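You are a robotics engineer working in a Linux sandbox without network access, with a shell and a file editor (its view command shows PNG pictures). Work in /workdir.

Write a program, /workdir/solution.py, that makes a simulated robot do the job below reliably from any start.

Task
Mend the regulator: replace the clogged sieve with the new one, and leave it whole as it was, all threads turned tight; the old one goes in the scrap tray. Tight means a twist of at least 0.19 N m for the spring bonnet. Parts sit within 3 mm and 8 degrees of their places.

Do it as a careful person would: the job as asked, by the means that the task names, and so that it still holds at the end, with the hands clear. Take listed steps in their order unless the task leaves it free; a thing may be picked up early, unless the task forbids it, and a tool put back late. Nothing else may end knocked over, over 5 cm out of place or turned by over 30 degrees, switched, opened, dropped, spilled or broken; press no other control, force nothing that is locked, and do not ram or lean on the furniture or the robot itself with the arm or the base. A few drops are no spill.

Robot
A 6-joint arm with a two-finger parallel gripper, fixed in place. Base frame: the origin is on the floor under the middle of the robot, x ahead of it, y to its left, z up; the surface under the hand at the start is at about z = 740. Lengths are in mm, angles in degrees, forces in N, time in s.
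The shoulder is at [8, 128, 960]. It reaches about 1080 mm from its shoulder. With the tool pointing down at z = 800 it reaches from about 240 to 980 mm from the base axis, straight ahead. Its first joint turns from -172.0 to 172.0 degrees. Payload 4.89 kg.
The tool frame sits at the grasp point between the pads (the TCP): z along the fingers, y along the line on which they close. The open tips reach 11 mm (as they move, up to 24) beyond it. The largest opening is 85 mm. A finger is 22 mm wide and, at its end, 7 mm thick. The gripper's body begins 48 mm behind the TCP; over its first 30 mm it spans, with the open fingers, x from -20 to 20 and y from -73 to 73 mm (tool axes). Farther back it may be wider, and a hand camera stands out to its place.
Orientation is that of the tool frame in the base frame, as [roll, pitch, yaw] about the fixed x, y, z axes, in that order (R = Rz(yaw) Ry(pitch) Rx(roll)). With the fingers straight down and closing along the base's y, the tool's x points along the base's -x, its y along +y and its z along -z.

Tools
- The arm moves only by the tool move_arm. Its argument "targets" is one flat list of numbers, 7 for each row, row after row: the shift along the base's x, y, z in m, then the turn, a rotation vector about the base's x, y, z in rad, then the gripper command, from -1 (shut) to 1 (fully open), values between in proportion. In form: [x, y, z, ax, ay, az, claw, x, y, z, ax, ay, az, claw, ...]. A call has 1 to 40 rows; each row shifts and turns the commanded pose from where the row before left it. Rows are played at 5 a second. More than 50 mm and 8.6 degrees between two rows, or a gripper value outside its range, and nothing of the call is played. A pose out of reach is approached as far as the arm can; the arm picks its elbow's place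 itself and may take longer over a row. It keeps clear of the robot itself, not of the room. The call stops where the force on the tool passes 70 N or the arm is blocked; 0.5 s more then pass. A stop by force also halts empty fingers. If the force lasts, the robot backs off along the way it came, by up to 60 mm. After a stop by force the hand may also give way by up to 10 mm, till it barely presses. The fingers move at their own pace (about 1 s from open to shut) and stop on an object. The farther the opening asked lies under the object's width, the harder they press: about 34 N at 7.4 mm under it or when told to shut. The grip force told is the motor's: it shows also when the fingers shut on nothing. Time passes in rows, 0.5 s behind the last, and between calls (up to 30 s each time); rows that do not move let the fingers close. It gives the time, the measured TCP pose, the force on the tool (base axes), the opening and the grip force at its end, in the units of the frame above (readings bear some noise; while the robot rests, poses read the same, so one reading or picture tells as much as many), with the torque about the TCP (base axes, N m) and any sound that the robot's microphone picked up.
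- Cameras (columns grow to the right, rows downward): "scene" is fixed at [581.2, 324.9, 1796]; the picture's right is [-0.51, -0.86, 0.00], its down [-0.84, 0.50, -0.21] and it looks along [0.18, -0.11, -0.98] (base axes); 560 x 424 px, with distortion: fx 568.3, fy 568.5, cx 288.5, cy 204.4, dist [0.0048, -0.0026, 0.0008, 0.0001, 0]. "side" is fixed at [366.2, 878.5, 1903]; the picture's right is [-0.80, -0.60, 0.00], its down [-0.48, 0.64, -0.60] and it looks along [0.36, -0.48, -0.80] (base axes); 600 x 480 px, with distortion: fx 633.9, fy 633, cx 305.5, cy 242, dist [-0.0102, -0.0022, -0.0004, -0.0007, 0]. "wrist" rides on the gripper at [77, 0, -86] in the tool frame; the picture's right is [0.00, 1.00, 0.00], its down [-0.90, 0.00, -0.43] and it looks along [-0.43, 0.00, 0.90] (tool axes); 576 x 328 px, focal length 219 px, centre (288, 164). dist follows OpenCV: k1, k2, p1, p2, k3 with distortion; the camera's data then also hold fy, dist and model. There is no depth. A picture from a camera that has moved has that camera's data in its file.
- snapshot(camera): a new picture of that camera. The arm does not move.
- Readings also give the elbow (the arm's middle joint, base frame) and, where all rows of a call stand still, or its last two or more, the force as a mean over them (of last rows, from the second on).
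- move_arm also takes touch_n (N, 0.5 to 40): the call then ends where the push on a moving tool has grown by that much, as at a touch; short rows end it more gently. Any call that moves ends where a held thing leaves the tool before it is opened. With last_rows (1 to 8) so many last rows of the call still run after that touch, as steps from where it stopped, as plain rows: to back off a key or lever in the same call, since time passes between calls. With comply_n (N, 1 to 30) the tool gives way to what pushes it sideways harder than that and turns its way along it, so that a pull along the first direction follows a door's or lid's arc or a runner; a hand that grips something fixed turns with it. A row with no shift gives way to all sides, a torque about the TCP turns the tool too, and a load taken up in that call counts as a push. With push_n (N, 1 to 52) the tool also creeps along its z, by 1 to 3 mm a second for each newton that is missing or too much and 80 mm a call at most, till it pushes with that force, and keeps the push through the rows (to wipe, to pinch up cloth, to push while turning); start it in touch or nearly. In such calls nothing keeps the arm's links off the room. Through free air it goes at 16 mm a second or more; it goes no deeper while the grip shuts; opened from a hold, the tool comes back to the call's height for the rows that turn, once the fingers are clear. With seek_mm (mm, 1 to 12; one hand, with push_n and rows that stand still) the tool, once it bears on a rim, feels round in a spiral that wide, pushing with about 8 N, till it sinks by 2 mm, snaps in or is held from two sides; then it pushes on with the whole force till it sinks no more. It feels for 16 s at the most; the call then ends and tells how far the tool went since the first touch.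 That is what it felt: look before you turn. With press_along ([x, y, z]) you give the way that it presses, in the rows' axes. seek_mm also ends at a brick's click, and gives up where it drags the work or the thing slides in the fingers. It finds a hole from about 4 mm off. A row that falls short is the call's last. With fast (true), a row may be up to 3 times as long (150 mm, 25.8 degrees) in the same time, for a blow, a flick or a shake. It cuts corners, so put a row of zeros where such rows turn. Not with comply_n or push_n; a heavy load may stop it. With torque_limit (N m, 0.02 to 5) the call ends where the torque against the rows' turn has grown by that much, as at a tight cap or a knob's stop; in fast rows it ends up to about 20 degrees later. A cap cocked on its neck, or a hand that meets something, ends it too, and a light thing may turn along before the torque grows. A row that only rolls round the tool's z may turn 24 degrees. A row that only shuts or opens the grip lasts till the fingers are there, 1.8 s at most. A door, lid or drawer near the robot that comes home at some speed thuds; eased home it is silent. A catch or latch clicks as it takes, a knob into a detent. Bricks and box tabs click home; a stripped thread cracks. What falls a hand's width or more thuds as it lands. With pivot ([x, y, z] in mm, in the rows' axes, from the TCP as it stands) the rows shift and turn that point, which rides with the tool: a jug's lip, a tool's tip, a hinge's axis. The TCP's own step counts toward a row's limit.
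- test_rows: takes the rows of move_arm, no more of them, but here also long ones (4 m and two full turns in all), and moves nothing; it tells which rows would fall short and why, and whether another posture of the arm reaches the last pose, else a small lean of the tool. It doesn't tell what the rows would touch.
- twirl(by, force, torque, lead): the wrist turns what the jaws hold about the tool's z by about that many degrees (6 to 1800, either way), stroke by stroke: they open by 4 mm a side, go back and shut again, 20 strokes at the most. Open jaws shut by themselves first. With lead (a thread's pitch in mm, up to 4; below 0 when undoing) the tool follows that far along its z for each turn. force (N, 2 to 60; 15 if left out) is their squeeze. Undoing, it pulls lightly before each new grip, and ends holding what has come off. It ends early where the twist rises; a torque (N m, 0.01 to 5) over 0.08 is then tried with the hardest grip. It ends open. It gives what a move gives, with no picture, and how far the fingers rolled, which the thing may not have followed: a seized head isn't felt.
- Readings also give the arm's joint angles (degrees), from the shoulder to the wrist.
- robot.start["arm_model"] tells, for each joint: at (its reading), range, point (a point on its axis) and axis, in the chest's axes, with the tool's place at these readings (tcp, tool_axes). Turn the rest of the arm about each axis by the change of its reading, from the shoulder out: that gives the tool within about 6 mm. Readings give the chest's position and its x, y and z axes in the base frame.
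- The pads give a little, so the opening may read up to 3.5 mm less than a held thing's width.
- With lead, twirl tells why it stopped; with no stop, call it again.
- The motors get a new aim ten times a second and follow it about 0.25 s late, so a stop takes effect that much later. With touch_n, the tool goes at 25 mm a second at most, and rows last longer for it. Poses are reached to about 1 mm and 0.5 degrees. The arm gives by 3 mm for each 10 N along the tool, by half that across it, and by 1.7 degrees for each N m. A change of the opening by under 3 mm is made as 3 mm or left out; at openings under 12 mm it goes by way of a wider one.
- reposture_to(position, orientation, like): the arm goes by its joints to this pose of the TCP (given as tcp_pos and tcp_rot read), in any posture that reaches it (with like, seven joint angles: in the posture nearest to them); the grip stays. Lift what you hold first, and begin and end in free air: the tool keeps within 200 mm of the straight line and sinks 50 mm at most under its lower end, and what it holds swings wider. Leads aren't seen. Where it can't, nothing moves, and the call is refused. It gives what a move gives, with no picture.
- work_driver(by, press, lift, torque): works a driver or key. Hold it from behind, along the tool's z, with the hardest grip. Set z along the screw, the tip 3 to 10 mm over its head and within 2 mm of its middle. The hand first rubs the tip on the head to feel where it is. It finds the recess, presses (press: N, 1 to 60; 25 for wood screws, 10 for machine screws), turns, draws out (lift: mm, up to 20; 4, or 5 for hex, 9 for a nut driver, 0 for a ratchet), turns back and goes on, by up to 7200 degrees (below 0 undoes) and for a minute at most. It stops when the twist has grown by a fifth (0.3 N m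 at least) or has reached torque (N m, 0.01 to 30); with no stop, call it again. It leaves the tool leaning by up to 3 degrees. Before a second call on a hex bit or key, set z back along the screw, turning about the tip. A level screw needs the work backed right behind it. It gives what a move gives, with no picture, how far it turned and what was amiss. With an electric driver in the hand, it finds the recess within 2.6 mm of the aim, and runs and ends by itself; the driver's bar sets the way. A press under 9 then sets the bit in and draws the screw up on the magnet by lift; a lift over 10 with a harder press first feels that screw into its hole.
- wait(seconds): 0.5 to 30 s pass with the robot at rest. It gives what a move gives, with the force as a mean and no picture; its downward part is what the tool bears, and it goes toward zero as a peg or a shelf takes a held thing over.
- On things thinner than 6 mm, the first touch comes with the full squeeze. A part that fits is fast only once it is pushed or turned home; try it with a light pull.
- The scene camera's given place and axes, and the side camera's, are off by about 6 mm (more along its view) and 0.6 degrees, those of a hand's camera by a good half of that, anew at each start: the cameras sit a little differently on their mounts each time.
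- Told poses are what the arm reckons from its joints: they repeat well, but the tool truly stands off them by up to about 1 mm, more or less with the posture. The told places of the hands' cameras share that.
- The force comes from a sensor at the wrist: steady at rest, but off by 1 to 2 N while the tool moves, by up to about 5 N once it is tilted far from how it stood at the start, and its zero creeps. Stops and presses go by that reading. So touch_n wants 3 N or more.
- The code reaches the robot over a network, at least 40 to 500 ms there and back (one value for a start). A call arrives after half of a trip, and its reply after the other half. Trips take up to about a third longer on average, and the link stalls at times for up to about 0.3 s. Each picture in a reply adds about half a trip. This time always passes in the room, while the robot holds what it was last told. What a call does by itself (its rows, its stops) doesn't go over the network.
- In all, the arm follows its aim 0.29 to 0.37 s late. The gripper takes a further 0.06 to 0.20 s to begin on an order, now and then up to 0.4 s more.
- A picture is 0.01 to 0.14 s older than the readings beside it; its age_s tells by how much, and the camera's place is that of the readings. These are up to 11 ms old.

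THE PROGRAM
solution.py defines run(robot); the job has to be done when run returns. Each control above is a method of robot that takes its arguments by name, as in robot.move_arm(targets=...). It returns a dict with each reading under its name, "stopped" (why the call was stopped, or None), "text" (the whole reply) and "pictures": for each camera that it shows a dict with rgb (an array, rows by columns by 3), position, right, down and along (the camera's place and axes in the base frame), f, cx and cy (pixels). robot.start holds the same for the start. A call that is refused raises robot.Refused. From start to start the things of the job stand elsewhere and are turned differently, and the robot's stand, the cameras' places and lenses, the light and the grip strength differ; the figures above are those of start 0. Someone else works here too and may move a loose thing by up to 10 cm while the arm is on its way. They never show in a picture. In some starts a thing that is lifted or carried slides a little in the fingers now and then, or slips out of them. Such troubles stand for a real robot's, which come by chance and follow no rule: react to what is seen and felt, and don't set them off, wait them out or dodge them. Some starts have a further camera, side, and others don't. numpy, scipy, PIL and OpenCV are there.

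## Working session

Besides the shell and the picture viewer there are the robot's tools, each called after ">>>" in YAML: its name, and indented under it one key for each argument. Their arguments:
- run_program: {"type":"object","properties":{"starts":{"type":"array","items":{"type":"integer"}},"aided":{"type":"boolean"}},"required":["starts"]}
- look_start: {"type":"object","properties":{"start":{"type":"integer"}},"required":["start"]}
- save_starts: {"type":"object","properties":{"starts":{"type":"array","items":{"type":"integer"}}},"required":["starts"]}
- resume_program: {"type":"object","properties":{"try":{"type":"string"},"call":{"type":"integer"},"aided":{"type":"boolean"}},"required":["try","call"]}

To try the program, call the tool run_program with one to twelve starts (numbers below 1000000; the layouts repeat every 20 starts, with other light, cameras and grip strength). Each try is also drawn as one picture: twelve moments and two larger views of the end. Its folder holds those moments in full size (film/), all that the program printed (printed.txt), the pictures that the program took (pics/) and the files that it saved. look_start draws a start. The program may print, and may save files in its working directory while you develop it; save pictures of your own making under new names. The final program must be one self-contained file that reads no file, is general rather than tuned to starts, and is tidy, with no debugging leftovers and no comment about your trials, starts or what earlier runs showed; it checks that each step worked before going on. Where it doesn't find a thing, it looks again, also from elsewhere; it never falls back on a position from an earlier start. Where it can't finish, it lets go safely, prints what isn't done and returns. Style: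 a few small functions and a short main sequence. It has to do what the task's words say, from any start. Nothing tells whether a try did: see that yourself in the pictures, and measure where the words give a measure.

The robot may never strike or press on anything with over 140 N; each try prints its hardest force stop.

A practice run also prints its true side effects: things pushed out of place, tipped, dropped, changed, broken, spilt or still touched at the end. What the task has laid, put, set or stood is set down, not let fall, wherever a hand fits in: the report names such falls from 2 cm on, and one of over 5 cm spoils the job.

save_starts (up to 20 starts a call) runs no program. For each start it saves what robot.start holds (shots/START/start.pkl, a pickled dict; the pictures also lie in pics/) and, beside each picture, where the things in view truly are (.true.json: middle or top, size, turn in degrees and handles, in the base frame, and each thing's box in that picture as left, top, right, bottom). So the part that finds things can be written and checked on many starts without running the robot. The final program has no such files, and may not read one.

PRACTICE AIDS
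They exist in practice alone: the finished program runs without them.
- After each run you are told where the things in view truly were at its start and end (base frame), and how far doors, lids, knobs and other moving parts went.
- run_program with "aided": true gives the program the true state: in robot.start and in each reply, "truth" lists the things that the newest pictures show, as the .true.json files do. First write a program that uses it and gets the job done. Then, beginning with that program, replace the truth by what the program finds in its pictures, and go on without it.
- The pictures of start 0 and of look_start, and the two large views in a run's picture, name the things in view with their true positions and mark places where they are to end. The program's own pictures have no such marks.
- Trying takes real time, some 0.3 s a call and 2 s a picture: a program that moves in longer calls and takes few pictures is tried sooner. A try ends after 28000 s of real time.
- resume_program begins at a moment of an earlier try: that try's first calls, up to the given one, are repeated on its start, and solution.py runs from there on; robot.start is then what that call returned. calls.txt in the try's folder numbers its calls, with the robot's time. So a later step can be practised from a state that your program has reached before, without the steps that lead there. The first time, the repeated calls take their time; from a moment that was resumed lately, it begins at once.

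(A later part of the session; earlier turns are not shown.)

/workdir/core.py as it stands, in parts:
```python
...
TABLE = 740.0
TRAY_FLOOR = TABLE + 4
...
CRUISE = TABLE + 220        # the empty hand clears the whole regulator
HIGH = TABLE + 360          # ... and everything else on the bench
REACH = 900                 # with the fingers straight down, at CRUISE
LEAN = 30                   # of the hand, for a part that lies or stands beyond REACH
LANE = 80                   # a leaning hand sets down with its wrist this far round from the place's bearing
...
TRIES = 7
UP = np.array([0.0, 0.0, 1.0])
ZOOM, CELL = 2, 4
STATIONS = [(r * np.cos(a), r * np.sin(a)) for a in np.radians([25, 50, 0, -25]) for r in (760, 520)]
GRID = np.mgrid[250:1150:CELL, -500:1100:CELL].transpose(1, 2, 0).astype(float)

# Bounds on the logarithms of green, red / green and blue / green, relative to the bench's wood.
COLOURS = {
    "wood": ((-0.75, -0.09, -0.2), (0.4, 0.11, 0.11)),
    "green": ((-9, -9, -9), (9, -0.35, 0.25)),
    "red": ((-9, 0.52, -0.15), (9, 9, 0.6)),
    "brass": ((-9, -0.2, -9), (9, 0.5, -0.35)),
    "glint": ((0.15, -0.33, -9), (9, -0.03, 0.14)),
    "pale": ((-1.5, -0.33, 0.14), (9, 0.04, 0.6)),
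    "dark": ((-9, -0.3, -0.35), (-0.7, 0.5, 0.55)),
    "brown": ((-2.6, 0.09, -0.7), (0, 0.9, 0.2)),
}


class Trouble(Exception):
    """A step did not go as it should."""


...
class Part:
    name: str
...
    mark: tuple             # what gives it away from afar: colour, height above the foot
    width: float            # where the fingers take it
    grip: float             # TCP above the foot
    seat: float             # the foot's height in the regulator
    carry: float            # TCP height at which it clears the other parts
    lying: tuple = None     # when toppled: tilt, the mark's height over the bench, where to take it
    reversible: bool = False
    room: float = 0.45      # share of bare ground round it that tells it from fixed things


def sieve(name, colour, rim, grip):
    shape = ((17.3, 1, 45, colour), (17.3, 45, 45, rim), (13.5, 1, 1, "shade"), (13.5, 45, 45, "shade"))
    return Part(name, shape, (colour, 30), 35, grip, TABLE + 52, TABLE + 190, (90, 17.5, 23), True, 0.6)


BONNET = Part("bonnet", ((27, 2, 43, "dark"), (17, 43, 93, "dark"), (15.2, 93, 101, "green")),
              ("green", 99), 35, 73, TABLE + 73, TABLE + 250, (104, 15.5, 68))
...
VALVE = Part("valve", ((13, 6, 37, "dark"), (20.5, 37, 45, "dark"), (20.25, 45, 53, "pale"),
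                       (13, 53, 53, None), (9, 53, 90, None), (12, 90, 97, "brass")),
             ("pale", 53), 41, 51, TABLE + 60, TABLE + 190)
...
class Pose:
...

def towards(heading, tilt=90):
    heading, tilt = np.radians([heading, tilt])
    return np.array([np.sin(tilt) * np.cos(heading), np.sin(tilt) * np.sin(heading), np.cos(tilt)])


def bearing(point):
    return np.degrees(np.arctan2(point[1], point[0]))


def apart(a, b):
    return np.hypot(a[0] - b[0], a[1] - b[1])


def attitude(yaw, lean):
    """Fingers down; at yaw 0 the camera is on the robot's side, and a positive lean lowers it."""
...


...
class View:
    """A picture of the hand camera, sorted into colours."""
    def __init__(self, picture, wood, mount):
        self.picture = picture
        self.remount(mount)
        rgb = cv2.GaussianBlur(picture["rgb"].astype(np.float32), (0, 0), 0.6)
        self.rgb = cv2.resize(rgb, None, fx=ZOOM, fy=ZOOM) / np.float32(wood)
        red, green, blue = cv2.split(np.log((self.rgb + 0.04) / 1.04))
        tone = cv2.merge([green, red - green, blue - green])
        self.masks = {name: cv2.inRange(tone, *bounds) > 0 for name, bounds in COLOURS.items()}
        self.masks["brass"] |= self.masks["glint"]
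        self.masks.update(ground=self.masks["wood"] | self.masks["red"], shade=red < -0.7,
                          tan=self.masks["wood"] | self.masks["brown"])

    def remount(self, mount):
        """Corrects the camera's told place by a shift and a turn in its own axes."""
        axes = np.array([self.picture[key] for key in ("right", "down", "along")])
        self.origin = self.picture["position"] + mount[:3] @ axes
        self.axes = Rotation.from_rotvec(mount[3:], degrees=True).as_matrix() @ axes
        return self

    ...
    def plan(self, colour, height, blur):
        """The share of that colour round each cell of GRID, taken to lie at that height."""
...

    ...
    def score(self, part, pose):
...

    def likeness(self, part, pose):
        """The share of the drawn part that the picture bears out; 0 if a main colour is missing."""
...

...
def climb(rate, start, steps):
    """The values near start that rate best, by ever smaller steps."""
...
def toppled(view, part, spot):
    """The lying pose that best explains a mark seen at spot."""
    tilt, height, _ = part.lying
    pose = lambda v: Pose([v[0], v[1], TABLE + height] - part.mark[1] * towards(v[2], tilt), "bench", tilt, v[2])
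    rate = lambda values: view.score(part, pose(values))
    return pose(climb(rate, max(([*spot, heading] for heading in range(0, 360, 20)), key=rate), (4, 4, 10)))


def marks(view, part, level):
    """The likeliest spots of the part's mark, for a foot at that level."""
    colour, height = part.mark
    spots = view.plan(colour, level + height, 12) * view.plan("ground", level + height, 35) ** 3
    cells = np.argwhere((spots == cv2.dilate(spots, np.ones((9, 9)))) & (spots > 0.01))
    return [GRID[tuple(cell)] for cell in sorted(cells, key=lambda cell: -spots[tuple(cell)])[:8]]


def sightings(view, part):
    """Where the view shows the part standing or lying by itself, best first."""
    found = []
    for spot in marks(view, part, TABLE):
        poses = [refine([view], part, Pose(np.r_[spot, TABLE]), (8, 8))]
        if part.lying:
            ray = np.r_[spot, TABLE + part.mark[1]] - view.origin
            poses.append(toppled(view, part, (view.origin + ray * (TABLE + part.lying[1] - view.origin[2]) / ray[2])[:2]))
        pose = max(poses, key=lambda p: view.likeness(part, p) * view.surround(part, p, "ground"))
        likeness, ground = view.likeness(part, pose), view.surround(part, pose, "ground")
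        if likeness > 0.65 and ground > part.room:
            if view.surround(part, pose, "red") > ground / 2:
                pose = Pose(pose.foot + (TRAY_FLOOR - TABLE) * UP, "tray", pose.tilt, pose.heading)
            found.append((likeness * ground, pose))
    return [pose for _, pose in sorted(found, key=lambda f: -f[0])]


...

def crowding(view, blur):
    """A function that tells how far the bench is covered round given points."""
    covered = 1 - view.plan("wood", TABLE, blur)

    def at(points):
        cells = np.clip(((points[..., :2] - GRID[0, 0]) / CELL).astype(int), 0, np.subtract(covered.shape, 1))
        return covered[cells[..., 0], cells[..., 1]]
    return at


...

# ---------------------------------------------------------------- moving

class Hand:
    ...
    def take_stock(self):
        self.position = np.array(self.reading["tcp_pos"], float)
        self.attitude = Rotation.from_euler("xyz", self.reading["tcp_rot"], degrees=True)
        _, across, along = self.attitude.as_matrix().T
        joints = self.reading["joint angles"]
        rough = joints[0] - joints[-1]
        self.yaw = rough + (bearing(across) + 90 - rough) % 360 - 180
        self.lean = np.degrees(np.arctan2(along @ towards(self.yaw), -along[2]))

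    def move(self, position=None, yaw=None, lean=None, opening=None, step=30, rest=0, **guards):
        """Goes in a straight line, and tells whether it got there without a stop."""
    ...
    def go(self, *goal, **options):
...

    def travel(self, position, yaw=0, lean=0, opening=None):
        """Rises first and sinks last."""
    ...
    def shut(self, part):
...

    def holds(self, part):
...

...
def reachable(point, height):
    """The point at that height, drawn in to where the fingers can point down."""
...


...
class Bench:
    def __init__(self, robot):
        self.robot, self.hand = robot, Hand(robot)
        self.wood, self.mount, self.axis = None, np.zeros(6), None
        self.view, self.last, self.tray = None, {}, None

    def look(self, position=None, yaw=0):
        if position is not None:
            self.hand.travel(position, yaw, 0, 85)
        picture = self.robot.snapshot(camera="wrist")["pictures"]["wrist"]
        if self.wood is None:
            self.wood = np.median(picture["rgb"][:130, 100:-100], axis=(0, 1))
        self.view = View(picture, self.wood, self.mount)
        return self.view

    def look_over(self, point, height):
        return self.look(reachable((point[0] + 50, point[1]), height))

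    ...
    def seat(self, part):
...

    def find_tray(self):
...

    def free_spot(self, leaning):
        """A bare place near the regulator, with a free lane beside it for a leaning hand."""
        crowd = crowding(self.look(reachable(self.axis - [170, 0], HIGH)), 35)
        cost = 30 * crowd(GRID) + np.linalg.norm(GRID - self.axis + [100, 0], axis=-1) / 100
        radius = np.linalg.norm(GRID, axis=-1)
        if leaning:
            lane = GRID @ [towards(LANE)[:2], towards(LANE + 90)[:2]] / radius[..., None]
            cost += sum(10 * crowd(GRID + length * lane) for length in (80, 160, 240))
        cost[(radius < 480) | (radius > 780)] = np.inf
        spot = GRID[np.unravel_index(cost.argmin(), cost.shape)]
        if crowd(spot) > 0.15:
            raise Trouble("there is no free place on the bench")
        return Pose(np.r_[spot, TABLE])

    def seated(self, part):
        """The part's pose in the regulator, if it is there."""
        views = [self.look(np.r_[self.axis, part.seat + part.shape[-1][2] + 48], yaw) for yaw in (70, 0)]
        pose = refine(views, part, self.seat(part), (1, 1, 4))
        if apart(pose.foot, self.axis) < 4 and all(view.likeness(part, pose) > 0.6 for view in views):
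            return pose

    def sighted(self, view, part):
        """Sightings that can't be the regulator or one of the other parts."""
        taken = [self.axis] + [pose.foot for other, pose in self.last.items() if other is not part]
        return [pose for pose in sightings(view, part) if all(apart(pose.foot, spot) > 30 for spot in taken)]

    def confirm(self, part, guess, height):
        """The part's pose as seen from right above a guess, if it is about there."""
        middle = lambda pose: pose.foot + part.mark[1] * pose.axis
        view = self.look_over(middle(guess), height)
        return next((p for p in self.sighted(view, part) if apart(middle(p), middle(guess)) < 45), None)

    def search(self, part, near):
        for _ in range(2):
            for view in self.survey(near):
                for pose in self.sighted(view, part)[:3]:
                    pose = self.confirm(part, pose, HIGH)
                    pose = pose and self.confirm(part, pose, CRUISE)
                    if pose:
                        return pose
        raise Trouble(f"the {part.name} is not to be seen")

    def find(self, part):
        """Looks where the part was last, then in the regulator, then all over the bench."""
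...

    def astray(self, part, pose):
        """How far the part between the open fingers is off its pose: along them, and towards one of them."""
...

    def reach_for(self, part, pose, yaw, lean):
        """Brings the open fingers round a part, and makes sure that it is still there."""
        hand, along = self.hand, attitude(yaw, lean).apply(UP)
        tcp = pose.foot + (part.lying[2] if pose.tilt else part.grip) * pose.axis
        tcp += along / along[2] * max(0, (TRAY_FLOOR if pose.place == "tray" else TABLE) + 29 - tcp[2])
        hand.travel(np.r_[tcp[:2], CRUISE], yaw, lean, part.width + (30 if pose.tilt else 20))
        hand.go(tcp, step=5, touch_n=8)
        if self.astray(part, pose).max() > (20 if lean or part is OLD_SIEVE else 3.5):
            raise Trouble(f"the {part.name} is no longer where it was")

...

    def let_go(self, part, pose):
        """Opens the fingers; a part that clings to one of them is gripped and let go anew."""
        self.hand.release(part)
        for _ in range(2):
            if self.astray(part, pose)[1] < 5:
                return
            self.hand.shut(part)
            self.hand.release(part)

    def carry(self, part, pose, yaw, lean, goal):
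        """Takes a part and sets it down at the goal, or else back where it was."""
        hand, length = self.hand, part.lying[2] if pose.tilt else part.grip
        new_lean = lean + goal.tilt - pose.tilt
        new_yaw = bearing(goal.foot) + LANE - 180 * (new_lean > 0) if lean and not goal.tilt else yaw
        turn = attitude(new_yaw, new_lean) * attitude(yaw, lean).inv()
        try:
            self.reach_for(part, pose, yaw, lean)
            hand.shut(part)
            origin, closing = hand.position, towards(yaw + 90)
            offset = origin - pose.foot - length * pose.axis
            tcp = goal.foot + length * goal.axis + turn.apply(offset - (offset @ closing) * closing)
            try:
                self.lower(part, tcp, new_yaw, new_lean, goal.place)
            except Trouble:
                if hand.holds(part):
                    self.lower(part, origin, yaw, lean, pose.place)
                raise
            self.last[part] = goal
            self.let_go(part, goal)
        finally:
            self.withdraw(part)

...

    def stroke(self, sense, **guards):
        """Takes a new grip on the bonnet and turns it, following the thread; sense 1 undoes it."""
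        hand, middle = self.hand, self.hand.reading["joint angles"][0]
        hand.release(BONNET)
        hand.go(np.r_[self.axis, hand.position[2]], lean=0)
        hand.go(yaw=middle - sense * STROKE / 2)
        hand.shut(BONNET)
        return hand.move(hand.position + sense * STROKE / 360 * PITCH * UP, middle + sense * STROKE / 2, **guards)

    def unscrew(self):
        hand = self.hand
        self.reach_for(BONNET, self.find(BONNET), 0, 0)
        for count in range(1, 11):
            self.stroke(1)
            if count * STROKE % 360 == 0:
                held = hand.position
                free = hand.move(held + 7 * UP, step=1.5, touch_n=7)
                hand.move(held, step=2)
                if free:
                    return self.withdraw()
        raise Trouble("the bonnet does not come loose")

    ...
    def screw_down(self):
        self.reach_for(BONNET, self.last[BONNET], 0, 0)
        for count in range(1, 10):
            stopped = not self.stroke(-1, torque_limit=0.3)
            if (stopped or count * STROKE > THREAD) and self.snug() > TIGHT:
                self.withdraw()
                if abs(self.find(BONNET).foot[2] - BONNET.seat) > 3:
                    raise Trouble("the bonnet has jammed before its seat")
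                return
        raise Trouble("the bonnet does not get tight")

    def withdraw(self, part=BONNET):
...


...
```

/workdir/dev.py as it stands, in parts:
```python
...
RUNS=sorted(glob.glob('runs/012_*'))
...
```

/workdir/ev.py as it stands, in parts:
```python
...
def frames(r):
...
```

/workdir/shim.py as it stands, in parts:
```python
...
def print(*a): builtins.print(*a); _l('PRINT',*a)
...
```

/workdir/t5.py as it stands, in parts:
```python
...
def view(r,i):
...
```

View /workdir/v/a.png

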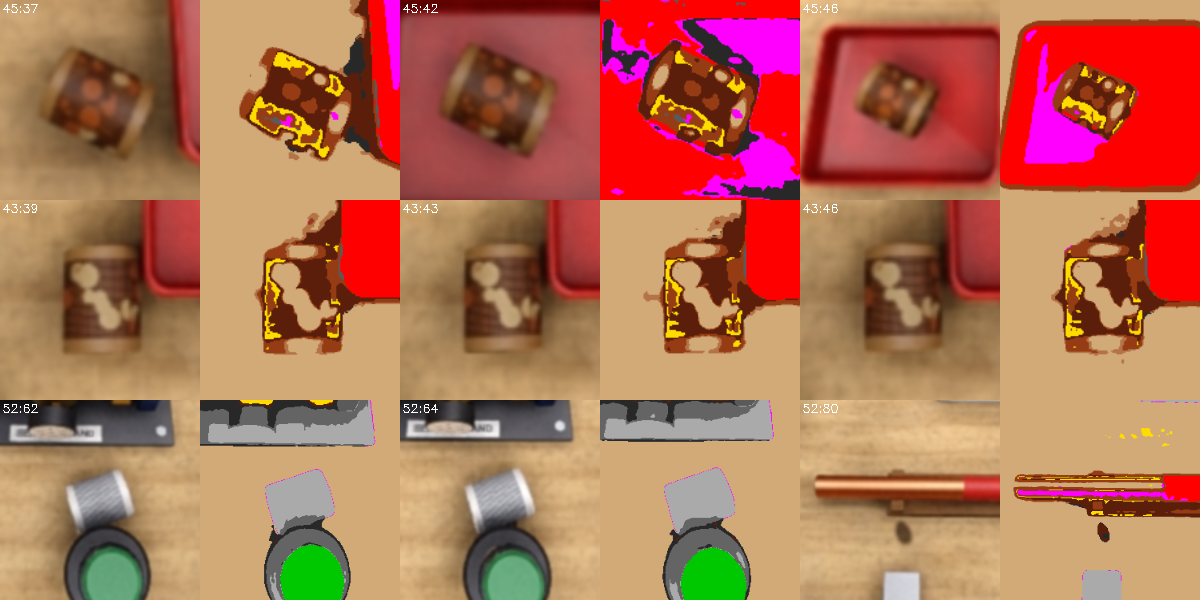

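```bash
cd /workdir && cp core.py core_v2.py && python3 - <<'EOF'
s=open('core.py').read()
def rep(a,b):
    global s
    assert a in s,a
    s=s.replace(a,b)
def between(a,b,new):
    global s
    i=s.index(a); j=s.index(b,i); s=s[:i]+new+s[j:]
between('# Bounds on the log','class Trouble','''# Bounds on the logarithms of green, red / green and blue / green, relative to the bench's wood.
WOOD = [((-0.75, -0.09, -0.2), (0.4, 0.11, 0.11))]
RED = [((-9, 0.52, -0.15), (9, 9, 0.6)), ((-9, 0.15, 0.2), (9, 9, 0.6))]
BROWN = [((-2.6, 0.09, -0.7), (0, 0.9, 0.2))]
COLOURS = {
    "wood": WOOD, "red": RED, "brown": BROWN, "ground": WOOD + RED, "tan": WOOD + BROWN,
    "green": [((-9, -9, -9), (9, -0.35, 0.25))],
    "brass": [((-9, -0.2, -9), (9, 0.5, -0.35)), ((0.15, -0.33, -9), (9, -0.03, 0.14))],
    "pale": [((-1.5, -0.33, 0.14), (9, 0.04, 0.6))],
    "dark": [((-9, -0.3, -0.35), (-0.7, 0.5, 0.55))],
}


''')
between('        self.masks = {name','    def remount','''        self.masks = {name: np.any([cv2.inRange(tone, *bounds) for bounds in boxes], axis=0)
                      for name, boxes in COLOURS.items()}
        self.masks["shade"] = red < -0.7
        self.masks["brown"] = cv2.morphologyEx(np.uint8(self.masks["brown"]), cv2.MORPH_CLOSE, SPECK) > 0

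''')
rep('ZOOM, CELL = 2, 4\n','ZOOM, CELL = 2, 4\nSPECK = cv2.getStructuringElement(cv2.MORPH_ELLIPSE, (17, 17))     # of scale on the clogged sieve, in pixels\n')
rep('''    room: float = 0.45      # share of bare ground round it that tells it from fixed things
''','')
rep(', True, 0.6)',', True)')
rep('ground > part.room','ground > 0.45')
rep('''def towards(heading''','''def lying(part, spot, heading, place="bench"):
    """The pose of a toppled part that has its mark over that spot."""
    tilt, height, _ = part.lying
    mark = np.r_[spot[:2], floor(place) + height]
    return Pose(mark - part.mark[1] * towards(heading, tilt), place, tilt, heading)


def floor(place):
    return TRAY_FLOOR if place == "tray" else TABLE


def mark_point(part, pose):
    return pose.foot + part.mark[1] * pose.axis


def grip_point(part, pose):
    return pose.foot + (part.lying[2] if pose.tilt else part.grip) * pose.axis


def nearest(angle, to, period=360):
    """The angle's equal that is nearest to another."""
    return to + (angle - to + period / 2) % period - period / 2


def towards(heading''')
between('    tilt, height, _ = part.lying\n    pose = lambda','def marks(','''    rate = lambda values: view.score(part, lying(part, values, values[2]))
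    best = climb(rate, max(([*spot, heading] for heading in range(0, 360, 20)), key=rate), (4, 4, 10))
    return lying(part, best, best[2])


''')
between('def crowding(','# ---------------------------------------------------------------- moving','''def on_plan(plan, points):
    """The plan's values under these points."""
    cells = np.clip(((points[..., :2] - GRID[0, 0]) / CELL).astype(int), 0, np.subtract(plan.shape, 1))
    return plan[cells[..., 0], cells[..., 1]]


def grip_attitude(view, part, pose, tried):
    """The yaw and lean at which the hand has most room round a part; a yaw that was tried comes last."""
    if pose.place == "regulator":
        return 0, 0
    middle = mark_point(part, pose)
    out, lean = bearing(middle), LEAN * (apart(middle, (0, 0)) > REACH)
    best = out if lean or pose.tilt else 0
    if pose.tilt:
        yaws = nearest(pose.heading + np.arange(0, 360, 90 if part.reversible else 180), out)
        yaws = sorted(yaws, key=lambda yaw: abs(yaw - out))[:1 if lean else -1]
    else:
        yaws = best + (np.arange(-30, 21, 10) if lean else np.arange(-75, 76, 15))
    covered = 1 - view.plan("wood", TABLE, 8)
    hand = [(0, 45, 0), (0, -45, 0), (0, 65, 0), (0, -65, 0)] + [(77, 0, -86)] * bool(lean)

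    def cost(yaw):
        crowd = on_plan(covered, middle + attitude(yaw, lean).apply(hand)).sum()
        return crowd + abs(yaw - best) / 300 + 2 * sum(abs(yaw - other) < 20 for other in tried)
    return min(yaws, key=cost), lean


''')
rep('''        self.yaw = rough + (bearing(across) + 90 - rough) % 360 - 180
''','''        self.yaw = nearest(bearing(across) - 90, joints[0] - joints[-1])
''')
rep('''        rough = joints[0] - joints[-1]
''','')
rep('''        self.view, self.last, self.tray = None, {}, None
''','''        self.view, self.last, self.tray = None, {}, None
        self.bare = np.zeros(GRID.shape[:2])    # where bench or tray has been seen, so that a part could fall there
''')
rep('''        self.view = View(picture, self.wood, self.mount)
''','''        self.view = View(picture, self.wood, self.mount)
        if self.hand.position[2] > CRUISE + 50:
            self.bare = np.maximum(self.bare, self.view.plan("ground", TABLE, 8))
''')
between('    def free_spot(','    def seated(','''    def free_spot(self, leaning=False):
        """A bare place near the regulator, with a free lane through it for a leaning hand."""
        covered = 1 - self.look(reachable(self.axis - [170, 0], HIGH)).plan("wood", TABLE, 35)
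        cost = 30 * covered + np.linalg.norm(GRID - self.axis + [100, 0], axis=-1) / 100
        radius = np.linalg.norm(GRID, axis=-1)
        if leaning:
            lane = GRID @ [towards(LANE)[:2], towards(LANE + 90)[:2]] / radius[..., None]
            cost += sum(10 * on_plan(covered, GRID + length * lane) for length in (-80, 80, 160, 240))
        cost[(radius < 480) | (radius > 780)] = np.inf
        spot = GRID[np.unravel_index(cost.argmin(), cost.shape)]
        if on_plan(covered, spot) > 0.15:
            raise Trouble("there is no free place on the bench")
        return np.r_[spot, TABLE]

''')
between('    def sighted(','    def search(','''    def sighted(self, view, part):
        """Sightings that can't be the regulator, one of the other parts or a fixed thing."""
        taken = [self.axis] + [pose.foot for other, pose in self.last.items() if other is not part]
        return [pose for pose in sightings(view, part) if all(apart(pose.foot, spot) > 20 for spot in taken)
                and (not pose.tilt or on_plan(self.bare, grip_point(part, pose)) > 0.7)]

    def confirm(self, part, guess, height):
        """The part's pose as seen from right above a guess, if it is about there."""
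        spot = mark_point(part, guess)
        poses = self.sighted(self.look_over(spot, height), part)
        return next((pose for pose in poses if apart(mark_point(part, pose), spot) < 45), None)

''')
between('    def reach_for(','    def let_go(','''    def reach_for(self, part, pose, yaw=0, lean=0):
        """Brings the open fingers round a part, and makes sure that it is still there."""
        along, tcp = attitude(yaw, lean).apply(UP), grip_point(part, pose)
        tcp += along / along[2] * max(0, floor(pose.place) + 29 - tcp[2])
        self.hand.travel(np.r_[tcp[:2], CRUISE], yaw, lean, part.width + (30 if pose.tilt else 20))
        self.hand.go(tcp, step=5, touch_n=10 if lean else 8)
        exact = not (pose.tilt or lean or part is OLD_SIEVE)
        if self.astray(part, pose).max() > (3.5 if exact else 50):
            raise Trouble(f"the {part.name} is no longer where it was")

    def lower(self, part, tcp, yaw, lean, place):
        """Carries the held part over to where the TCP belongs and lowers it till it stands."""
        hand, touch = self.hand, 9 if lean else 4       # a tilted hand feels less well
        hand.go(np.r_[hand.position[:2], part.carry], step=15)
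        hand.go(np.r_[tcp[:2], part.carry], yaw, max(lean, 0), step=25)
        if lean < 0:
            hand.go(lean=lean)
        if hand.move(tcp + 45 * UP, step=5, touch_n=touch + 2):
            hand.move(tcp - 5 * UP, step=2, touch_n=touch)
        if place == "regulator" and hand.holds(part) and hand.position[2] > tcp[2] + 14:
            hand.move(rest=1, push_n=6, seek_mm=3)
        if not hand.holds(part):
            raise Trouble(f"the {part.name} slipped out")
        if hand.position[2] > tcp[2] + 14:
            raise Trouble(f"the {part.name} does not go down")

''')
between('    def carry(','    def stroke(','''    def carry(self, part, pose, yaw, lean, goal, new_yaw):
        """Takes a part and sets it down at the goal, or else back where it was."""
        hand, new_lean = self.hand, lean + goal.tilt - pose.tilt
        turn = attitude(new_yaw, new_lean) * attitude(yaw, lean).inv()
        try:
            self.reach_for(part, pose, yaw, lean)
            hand.shut(part)
            origin, closing = hand.position, towards(yaw + 90)
            held = [point - origin for point in (pose.foot, grip_point(part, pose))][bool(goal.tilt)]
            target = grip_point(part, goal) if goal.tilt else goal.foot
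            try:
                self.lower(part, target - turn.apply(held - (held @ closing) * closing), new_yaw, new_lean, goal.place)
            except Trouble:
                if hand.holds(part):
                    self.lower(part, origin, yaw, lean, pose.place)
                raise
            self.last[part] = goal
            self.let_go(part, goal)
        finally:
            self.withdraw(part)

    def stand_up(self, part, pose, yaw, lean):
        """Lays a toppled part along a free lane, takes it anew with a leaning hand and stands it there."""
        spot = self.free_spot(leaning=True)
        lane = bearing(spot) + LANE
        laid = lying(part, spot, lane + 180)
        new_yaw = nearest(yaw + laid.heading - pose.heading, bearing(spot), 180 if part.reversible else 360)
        self.carry(part, pose, yaw, lean, laid, new_yaw)
        self.carry(part, laid, lane, LEAN, Pose(spot), lane)

    def advance(self, part, pose, place, tried):
        """Moves a part to its place, or to the bench if it can't go there straight from where it is."""
        yaw, lean = grip_attitude(self.view, part, pose, tried)
        tried.append(yaw)
        if place == "tray":
            spot = self.find_tray()
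            goal = lying(part, spot, pose.heading, place) if pose.tilt else Pose(spot, place)
            self.carry(part, pose, yaw, lean, goal, yaw)
        elif pose.tilt:
            self.stand_up(part, pose, yaw, lean)
        elif lean:
            spot = self.free_spot(leaning=True)
            self.carry(part, pose, yaw, lean, Pose(spot), bearing(spot) + LANE - 180)
        else:
            self.carry(part, pose, yaw, lean, self.seat(part) if place == "regulator" else Pose(self.free_spot()), yaw)
        tried.clear()

    def in_the_way(self, part, pose):
        """A taller part that is parked so close that the hand would meet it."""
        for other in (BONNET, VALVE):
            if other is part or pose.place != "bench":
                return None
            if self.last[other].place == "bench" and apart(grip_point(other, self.last[other]), grip_point(part, pose)) < 75:
                return other

    def bring(self, part, place):
        """Moves a part to the bench, the tray or the regulator, until it is seen there."""
        tried = []
        for _ in range(TRIES):
            pose = self.find(part)
            high = pose.foot[2] - part.seat > (14 if part is BONNET else 3)
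            if pose.place == place and not (place == "regulator" and high):
                return
            other = self.in_the_way(part, pose)
            try:
                if other:
                    self.advance(other, self.find(other), "bench", [])
                else:
                    self.advance(part, pose, place, tried)
            except Trouble as trouble:
                print(f"Trying again: {trouble}")
        raise Trouble(f"the {part.name} would not go to the {place}")

''')
rep('self.reach_for(BONNET, self.find(BONNET), 0, 0)','self.reach_for(BONNET, self.find(BONNET))')
rep('self.reach_for(BONNET, self.last[BONNET], 0, 0)','self.reach_for(BONNET, self.last[BONNET])')
open('core.py','w').write(s)
s=open('pm.py').read()
open('pm.py','w').write(s)
EOF
cat > t15.py <<'EOF'
# top views of the old sieve, and the tray's share of red
from ev import *
def one(r):
    out=[]
    for i,v,truth,known,axis in frames(r):
        T=[t for t in truth if t['name']=='scrap']
        if T and apart(T[0]['top'],v.origin)<110:
            out.append(('tray',r[5:],i,float(on_plan(v.plan('red',TRAY_FLOOR,10),np.array(T[0]['top'])+np.array([[a,b,0] for a in(-32,32) for b in(-45,45)])).min())))
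        T=[t for t in truth if t['name']=='clogged sieve' and t['centre'][2]<780]
        if T and apart(T[0]['centre'],v.origin)<60 and v.origin[2]<1100:
            t=T[0]; S=[p for p in sightings(v,OLD_SIEVE) if apart(p.foot+22.5*p.axis,t['centre'])<45]
            if not S: out.append(('miss',r[5:],i,t['tilt'])); continue
            p=S[0]; out.append(('lying' if p.tilt else 'up',r[5:],i,t['tilt'],round(v.likeness(OLD_SIEVE,p),2),round(apart(p.foot+22.5*p.axis,t['centre']),1),round(nearest(p.heading-t['yaw']-90,0,180)) if p.tilt else 0,p.place))
    return out
with Pool() as p: R=sum(p.map(one,RUNS+sorted(glob.glob('runs/01[458]*')+glob.glob('runs/023*'))),[])
print('tray red',np.percentile([x[3] for x in R if x[0]=='tray'],[0,5,50]),[x[1:] for x in R if x[0]=='tray' and x[3]<.8][:6])
print('miss',[x[1:] for x in R if x[0]=='miss'])
print('wrong',[x for x in R if x[0] in('up','lying') and (x[0]=='lying')!=(10<x[3]<170)])
for k in('up','lying'):
    X=np.array([x[4:7] for x in R if x[0]==k]); print(k,len(X),'L',np.percentile(X[:,0],[0,10,50]),'e',np.percentile(X[:,1],[50,90,100]),'heading',np.percentile(abs(X[:,2]),[50,75,90,100]))
EOF
time python3 t15.py
```

```text
tray red [0.16080019 0.91279769 0.94861785] [('012_start20', 32, 0.3559923768043518), ('012_start20', 39, 0.16080018877983093)]
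miss [('012_start26', 45, 90)]
wrong []
up 32 L [0.98 0.99 1.  ] e [1.1  2.09 2.4 ] heading [0. 0. 0. 0.]
lying 46 L [0.83 0.86 0.96] e [ 1.5   3.75 18.3 ] heading [ 2.   2.  47.5 82. ]
real	0m37.037s
user	1m10.881s
sys	0m1.249s
```

```bash
cd /workdir; wc -l core.py shim.py drop.py; cat core.py | sed -n 1,360p
```

```text
  698 core.py
   56 shim.py
   15 drop.py
  769 total
"""Mends the regulator: the clogged sieve goes to the scrap tray, the new one goes in.

Everything is found with the hand camera, by drawing a part's known shape over the picture.
Lengths are in mm and angles in degrees, in the base frame.
"""
from contextlib import suppress
from dataclasses import dataclass

import cv2
import numpy as np
from scipy.optimize import least_squares
from scipy.spatial.transform import Rotation

TABLE = 740.0
TRAY_FLOOR = TABLE + 4
RIM = TABLE + 85            # top of the regulator's open body
CRUISE = TABLE + 220        # the empty hand clears the whole regulator
HIGH = TABLE + 360          # ... and everything else on the bench
REACH = 900                 # with the fingers straight down, at CRUISE
LEAN = 30                   # of the hand, for a part that lies or stands beyond REACH
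LANE = 80                   # a leaning hand sets down with its wrist this far round from the place's bearing
PITCH, THREAD, STROKE = 2.0, 1080, 288
TIGHT, TIGHT_AIM = 0.28, 0.42   # N m, well over the 0.19 asked
TRIES = 7
UP = np.array([0.0, 0.0, 1.0])
ZOOM, CELL = 2, 4
SPECK = cv2.getStructuringElement(cv2.MORPH_ELLIPSE, (17, 17))     # of scale on the clogged sieve, in pixels
STATIONS = [(r * np.cos(a), r * np.sin(a)) for a in np.radians([25, 50, 0, -25]) for r in (760, 520)]
GRID = np.mgrid[250:1150:CELL, -500:1100:CELL].transpose(1, 2, 0).astype(float)

# Bounds on the logarithms of green, red / green and blue / green, relative to the bench's wood.
WOOD = [((-0.75, -0.09, -0.2), (0.4, 0.11, 0.11))]
RED = [((-9, 0.52, -0.15), (9, 9, 0.6)), ((-9, 0.15, 0.2), (9, 9, 0.6))]
BROWN = [((-2.6, 0.09, -0.7), (0, 0.9, 0.2))]
COLOURS = {
    "wood": WOOD, "red": RED, "brown": BROWN, "ground": WOOD + RED, "tan": WOOD + BROWN,
    "green": [((-9, -9, -9), (9, -0.35, 0.25))],
    "brass": [((-9, -0.2, -9), (9, 0.5, -0.35)), ((0.15, -0.33, -9), (9, -0.03, 0.14))],
    "pale": [((-1.5, -0.33, 0.14), (9, 0.04, 0.6))],
    "dark": [((-9, -0.3, -0.35), (-0.7, 0.5, 0.55))],
}


class Trouble(Exception):
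    """A step did not go as it should."""


@dataclass(frozen=True)
class Part:
    name: str
    shape: tuple            # coaxial cylinders: radius, from and to (above the foot), colour if plain
    mark: tuple             # what gives it away from afar: colour, height above the foot
    width: float            # where the fingers take it
    grip: float             # TCP above the foot
    seat: float             # the foot's height in the regulator
    carry: float            # TCP height at which it clears the other parts
    lying: tuple = None     # when toppled: tilt, the mark's height over the bench, where to take it
    reversible: bool = False


def sieve(name, colour, rim, grip):
    shape = ((17.3, 1, 45, colour), (17.3, 45, 45, rim), (13.5, 1, 1, "shade"), (13.5, 45, 45, "shade"))
    return Part(name, shape, (colour, 30), 35, grip, TABLE + 52, TABLE + 190, (90, 17.5, 23), True)


BONNET = Part("bonnet", ((27, 2, 43, "dark"), (17, 43, 93, "dark"), (15.2, 93, 101, "green")),
              ("green", 99), 35, 73, TABLE + 73, TABLE + 250, (104, 15.5, 68))
# The cartridge is handled with the slip ring, the spring and the spring plate riding on it.
VALVE = Part("valve", ((13, 6, 37, "dark"), (20.5, 37, 45, "dark"), (20.25, 45, 53, "pale"),
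                       (13, 53, 53, None), (9, 53, 90, None), (12, 90, 97, "brass")),
             ("pale", 53), 41, 51, TABLE + 60, TABLE + 190)
OLD_SIEVE = sieve("clogged sieve", "brown", "tan", 57)
NEW_SIEVE = sieve("new sieve", "pale", "pale", 51)
KNOB = ((15.4, 95), (15.4, 101.5), (13.5, 104))     # its outline: radius, height on the bonnet


@dataclass
class Pose:
    foot: np.ndarray
    place: str = "bench"    # or "tray" or "regulator"
    tilt: float = 0.0
    heading: float = 0.0

    @property
    def axis(self):
        return towards(self.heading, self.tilt)

    def shifted(self, x=0.0, y=0.0, z=0.0):
        return Pose(self.foot + [x, y, z], self.place, self.tilt, self.heading)


def lying(part, spot, heading, place="bench"):
    """The pose of a toppled part that has its mark over that spot."""
    tilt, height, _ = part.lying
    mark = np.r_[spot[:2], floor(place) + height]
    return Pose(mark - part.mark[1] * towards(heading, tilt), place, tilt, heading)


def floor(place):
    return TRAY_FLOOR if place == "tray" else TABLE


def mark_point(part, pose):
    return pose.foot + part.mark[1] * pose.axis


def grip_point(part, pose):
    return pose.foot + (part.lying[2] if pose.tilt else part.grip) * pose.axis


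def nearest(angle, to, period=360):
    """The angle's equal that is nearest to another."""
    return to + (angle - to + period / 2) % period - period / 2


def towards(heading, tilt=90):
    heading, tilt = np.radians([heading, tilt])
    return np.array([np.sin(tilt) * np.cos(heading), np.sin(tilt) * np.sin(heading), np.cos(tilt)])


def bearing(point):
    return np.degrees(np.arctan2(point[1], point[0]))


def apart(a, b):
    return np.hypot(a[0] - b[0], a[1] - b[1])


def attitude(yaw, lean):
    """Fingers down; at yaw 0 the camera is on the robot's side, and a positive lean lowers it."""
    return Rotation.from_euler("ZY", [yaw, 180 - lean], degrees=True)


# ---------------------------------------------------------------- seeing

class View:
    """A picture of the hand camera, sorted into colours."""

    def __init__(self, picture, wood, mount):
        self.picture = picture
        self.remount(mount)
        rgb = cv2.GaussianBlur(picture["rgb"].astype(np.float32), (0, 0), 0.6)
        self.rgb = cv2.resize(rgb, None, fx=ZOOM, fy=ZOOM) / np.float32(wood)
        red, green, blue = cv2.split(np.log((self.rgb + 0.04) / 1.04))
        tone = cv2.merge([green, red - green, blue - green])
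        self.masks = {name: np.any([cv2.inRange(tone, *bounds) for bounds in boxes], axis=0)
                      for name, boxes in COLOURS.items()}
        self.masks["shade"] = red < -0.7
        self.masks["brown"] = cv2.morphologyEx(np.uint8(self.masks["brown"]), cv2.MORPH_CLOSE, SPECK) > 0

    def remount(self, mount):
        """Corrects the camera's told place by a shift and a turn in its own axes."""
        axes = np.array([self.picture[key] for key in ("right", "down", "along")])
        self.origin = self.picture["position"] + mount[:3] @ axes
        self.axes = Rotation.from_rotvec(mount[3:], degrees=True).as_matrix() @ axes
        return self

    def project(self, points):
        local = (points - self.origin) @ self.axes.T
        pixels = local[..., :2] / np.maximum(local[..., 2:], 10) * self.picture["f"]
        return (pixels + [self.picture["cx"], self.picture["cy"]] + 0.5) * ZOOM - 0.5

    def outline(self, pose, rings):
        """The convex outline of rings (radius, height) round a pose's axis."""
        across = towards(pose.heading + 90)
        angles = np.linspace(0, 2 * np.pi, 32, endpoint=False)[:, None]
        circle = np.cos(angles) * across + np.sin(angles) * np.cross(pose.axis, across)
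        pixels = self.project(np.vstack([pose.foot + r * circle + h * pose.axis for r, h in rings]))
        return cv2.convexHull(pixels.astype(np.float32))[:, 0]

    def plan(self, colour, height, blur):
        """The share of that colour round each cell of GRID, taken to lie at that height."""
        pixels = self.project(np.insert(GRID, 2, height, axis=-1)).astype(np.float32)
        cells = cv2.remap(self.masks[colour].astype(np.float32), pixels, None, cv2.INTER_LINEAR)
        return cv2.GaussianBlur(cells, (0, 0), blur / CELL)

    def draw(self, part, pose):
        """A window of the picture, and the pixels in it that each of the part's colours would fill."""
        hidden = RIM - max(pose.foot[2], part.seat) if pose.place == "regulator" and part is not BONNET else 0
        eye = (self.origin - pose.foot) @ pose.axis
        pieces = [(r, max(low, hidden), high, colour) for r, low, high, colour in part.shape if high >= hidden]
        pieces.sort(key=lambda p: (-abs(np.clip(eye, p[1], p[2]) - eye), -p[0]))
        outlines = [self.outline(pose, ((r, low), (r, high))) for r, low, high, _ in pieces]
        size = np.array(self.rgb.shape[1::-1])
        first = np.clip(np.vstack(outlines).min(0).astype(int) - 10, 0, size - 1)
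        last = np.clip(np.vstack(outlines).max(0).astype(int) + 11, first + 1, size)
        drawn, names = np.full((last - first)[::-1], 255, np.uint8), [None, *self.masks]
        for outline, piece in zip(outlines, pieces):
            cv2.fillConvexPoly(drawn, ((outline - first) * 16).astype(np.int32), names.index(piece[3]), shift=4)
        return np.s_[first[1]:last[1], first[0]:last[0]], {p[3]: drawn == names.index(p[3]) for p in pieces}

    def agreement(self, part, pose):
        """For each of the part's colours: the pixels that show it, and the pixels that should."""
        window, areas = self.draw(part, pose)
        return {colour: (np.count_nonzero(area & self.masks[colour][window]), np.count_nonzero(area))
                for colour, area in areas.items() if colour}

    def score(self, part, pose):
        return sum(2 * shown - due for shown, due in self.agreement(part, pose).values())

    def likeness(self, part, pose):
        """The share of the drawn part that the picture bears out; 0 if a main colour is missing."""
        shown, due = np.transpose(list(self.agreement(part, pose).values()))
        whole = due.sum() > 300 and np.all((shown > 0.35 * due) | (due < 0.15 * due.sum()))
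        return shown.sum() / due.sum() if whole else 0

    def surround(self, part, pose, colour):
        """The share of that colour in a band round the drawn part."""
        window, areas = self.draw(part, pose)
        away = cv2.distanceTransform(np.uint8(~np.any(list(areas.values()), axis=0)), cv2.DIST_L2, 3)
        band = self.masks[colour][window][(away > 3) & (away < 10)]
        return band.sum() / max(band.size, 1)


def climb(rate, start, steps):
    """The values near start that rate best, by ever smaller steps."""
    best, top = np.array(start, float), rate(start)
    for scale in 0.5 ** np.arange(6):
        for _ in range(10):
            tries = [best + sign * scale * step for step in np.diag(steps) for sign in (-1, 1)]
            rates = [rate(values) for values in tries]
            if max(rates) <= top:
                break
            best, top = tries[np.argmax(rates)], max(rates)
    return best


def refine(views, part, pose, steps=(3, 3)):
    """Shifts a pose, in as many axes as there are steps, to where the views put the part."""
    rate = lambda shift: sum(view.score(part, pose.shifted(*shift)) for view in views)
    return pose.shifted(*climb(rate, np.zeros(len(steps)), steps))


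def toppled(view, part, spot):
    """The lying pose that best explains a mark seen at spot."""
    rate = lambda values: view.score(part, lying(part, values, values[2]))
    best = climb(rate, max(([*spot, heading] for heading in range(0, 360, 20)), key=rate), (4, 4, 10))
    return lying(part, best, best[2])


def marks(view, part, level):
    """The likeliest spots of the part's mark, for a foot at that level."""
    colour, height = part.mark
    spots = view.plan(colour, level + height, 12) * view.plan("ground", level + height, 35) ** 3
    cells = np.argwhere((spots == cv2.dilate(spots, np.ones((9, 9)))) & (spots > 0.01))
    return [GRID[tuple(cell)] for cell in sorted(cells, key=lambda cell: -spots[tuple(cell)])[:8]]


def sightings(view, part):
    """Where the view shows the part standing or lying by itself, best first."""
    found = []
    for spot in marks(view, part, TABLE):
        poses = [refine([view], part, Pose(np.r_[spot, TABLE]), (8, 8))]
        if part.lying:
            ray = np.r_[spot, TABLE + part.mark[1]] - view.origin
            poses.append(toppled(view, part, (view.origin + ray * (TABLE + part.lying[1] - view.origin[2]) / ray[2])[:2]))
        pose = max(poses, key=lambda p: view.likeness(part, p) * view.surround(part, p, "ground"))
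        likeness, ground = view.likeness(part, pose), view.surround(part, pose, "ground")
        if likeness > 0.65 and ground > 0.45:
            if view.surround(part, pose, "red") > ground / 2:
                pose = Pose(pose.foot + (TRAY_FLOOR - TABLE) * UP, "tray", pose.tilt, pose.heading)
            found.append((likeness * ground, pose))
    return [pose for _, pose in sorted(found, key=lambda f: -f[0])]


def knob_pixel(view, pose):
    """The middle of the green patch nearest to the bonnet's knob."""
    _, _, stats, middles = cv2.connectedComponentsWithStats(np.uint8(view.rgb @ [-0.75, 1, -0.25] > 0.12))
    patches = middles[1:][stats[1:, cv2.CC_STAT_AREA] > 500]
    if not len(patches):
        raise Trouble("the knob is not to be seen")
    return min(patches, key=lambda pixel: apart(pixel, view.outline(pose, KNOB).mean(0)))


def calibrate(views, pose):
    """The camera's mounting error and the regulator's axis that make all views of the knob agree."""
    seen = [knob_pixel(view, pose) for view in views]

    def misfit(values):
        knob = Pose(np.r_[values[6:], BONNET.seat])
        drawn = [cv2.moments(view.remount(values[:6]).outline(knob, KNOB)) for view in views]
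        pixels = np.array([(m["m10"] / m["m00"], m["m01"] / m["m00"]) for m in drawn]) - seen
        return np.r_[pixels.ravel() / 0.6, values[:3] / 3, values[3:6] / 0.35]

    slopes = lambda values: np.array([misfit(values + d) - misfit(values - d) for d in np.eye(8) / 20]).T * 10
    fit = least_squares(misfit, np.r_[np.zeros(6), pose.foot[:2]], slopes, loss="soft_l1", f_scale=2)
    if np.median(np.abs(fit.fun)) > 2:
        raise Trouble("the views of the knob disagree")
    return fit.x[:6], fit.x[6:]


def on_plan(plan, points):
    """The plan's values under these points."""
    cells = np.clip(((points[..., :2] - GRID[0, 0]) / CELL).astype(int), 0, np.subtract(plan.shape, 1))
    return plan[cells[..., 0], cells[..., 1]]


def grip_attitude(view, part, pose, tried):
    """The yaw and lean at which the hand has most room round a part; a yaw that was tried comes last."""
    if pose.place == "regulator":
        return 0, 0
    middle = mark_point(part, pose)
    out, lean = bearing(middle), LEAN * (apart(middle, (0, 0)) > REACH)
    best = out if lean or pose.tilt else 0
    if pose.tilt:
        yaws = nearest(pose.heading + np.arange(0, 360, 90 if part.reversible else 180), out)
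        yaws = sorted(yaws, key=lambda yaw: abs(yaw - out))[:1 if lean else -1]
    else:
        yaws = best + (np.arange(-30, 21, 10) if lean else np.arange(-75, 76, 15))
    covered = 1 - view.plan("wood", TABLE, 8)
    hand = [(0, 45, 0), (0, -45, 0), (0, 65, 0), (0, -65, 0)] + [(77, 0, -86)] * bool(lean)

    def cost(yaw):
        crowd = on_plan(covered, middle + attitude(yaw, lean).apply(hand)).sum()
        return crowd + abs(yaw - best) / 300 + 2 * sum(abs(yaw - other) < 20 for other in tried)
    return min(yaws, key=cost), lean


# ---------------------------------------------------------------- moving

class Hand:
    """Keeps the commanded pose and turns goals into rows."""

    def __init__(self, robot):
        self.robot, self.reading, self.opening = robot, robot.start, 85.0
        self.take_stock()

    def take_stock(self):
        self.position = np.array(self.reading["tcp_pos"], float)
        self.attitude = Rotation.from_euler("xyz", self.reading["tcp_rot"], degrees=True)
        _, across, along = self.attitude.as_matrix().T
        joints = self.reading["joint angles"]
        self.yaw = nearest(bearing(across) - 90, joints[0] - joints[-1])
        self.lean = np.degrees(np.arctan2(along @ towards(self.yaw), -along[2]))

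    def move(self, position=None, yaw=None, lean=None, opening=None, step=30, rest=0, **guards):
        """Goes in a straight line, and tells whether it got there without a stop."""
        start = np.r_[self.position, self.yaw, self.lean]
        goal = np.r_[start[:3] if position is None else position,
                     start[3] if yaw is None else yaw, start[4] if lean is None else lean]
        self.opening = opening or self.opening
        claw, way = self.opening / 42.5 - 1, goal - start
        rolling = start[4] == goal[4] == 0 and np.linalg.norm(way[:3]) < 2
        count = np.ceil(max(np.linalg.norm(way[:3]) / step, np.linalg.norm(way[3:]) / (20 if rolling else 7.5)))
        rows = []
        for point in np.linspace(start, goal, int(count) + 1):
            turned = attitude(*point[3:])
            rows.append([*(point[:3] - self.position) / 1000, *(turned * self.attitude.inv()).as_rotvec(), claw])
            self.position, self.attitude, (self.yaw, self.lean) = point[:3], turned, point[3:]
        rows += [[0] * 6 + [claw]] * rest
        for first in range(0, len(rows), 40):
            self.reading = self.robot.move_arm(targets=np.ravel(rows[first:first + 40]).tolist(), **guards)
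            if self.reading["stopped"]:
                break
        self.position = np.array(self.reading["tcp_pos"], float)
        if self.reading["stopped"] or np.linalg.norm(self.position - goal[:3]) > 4:
            self.take_stock()
            return False
        return True
```

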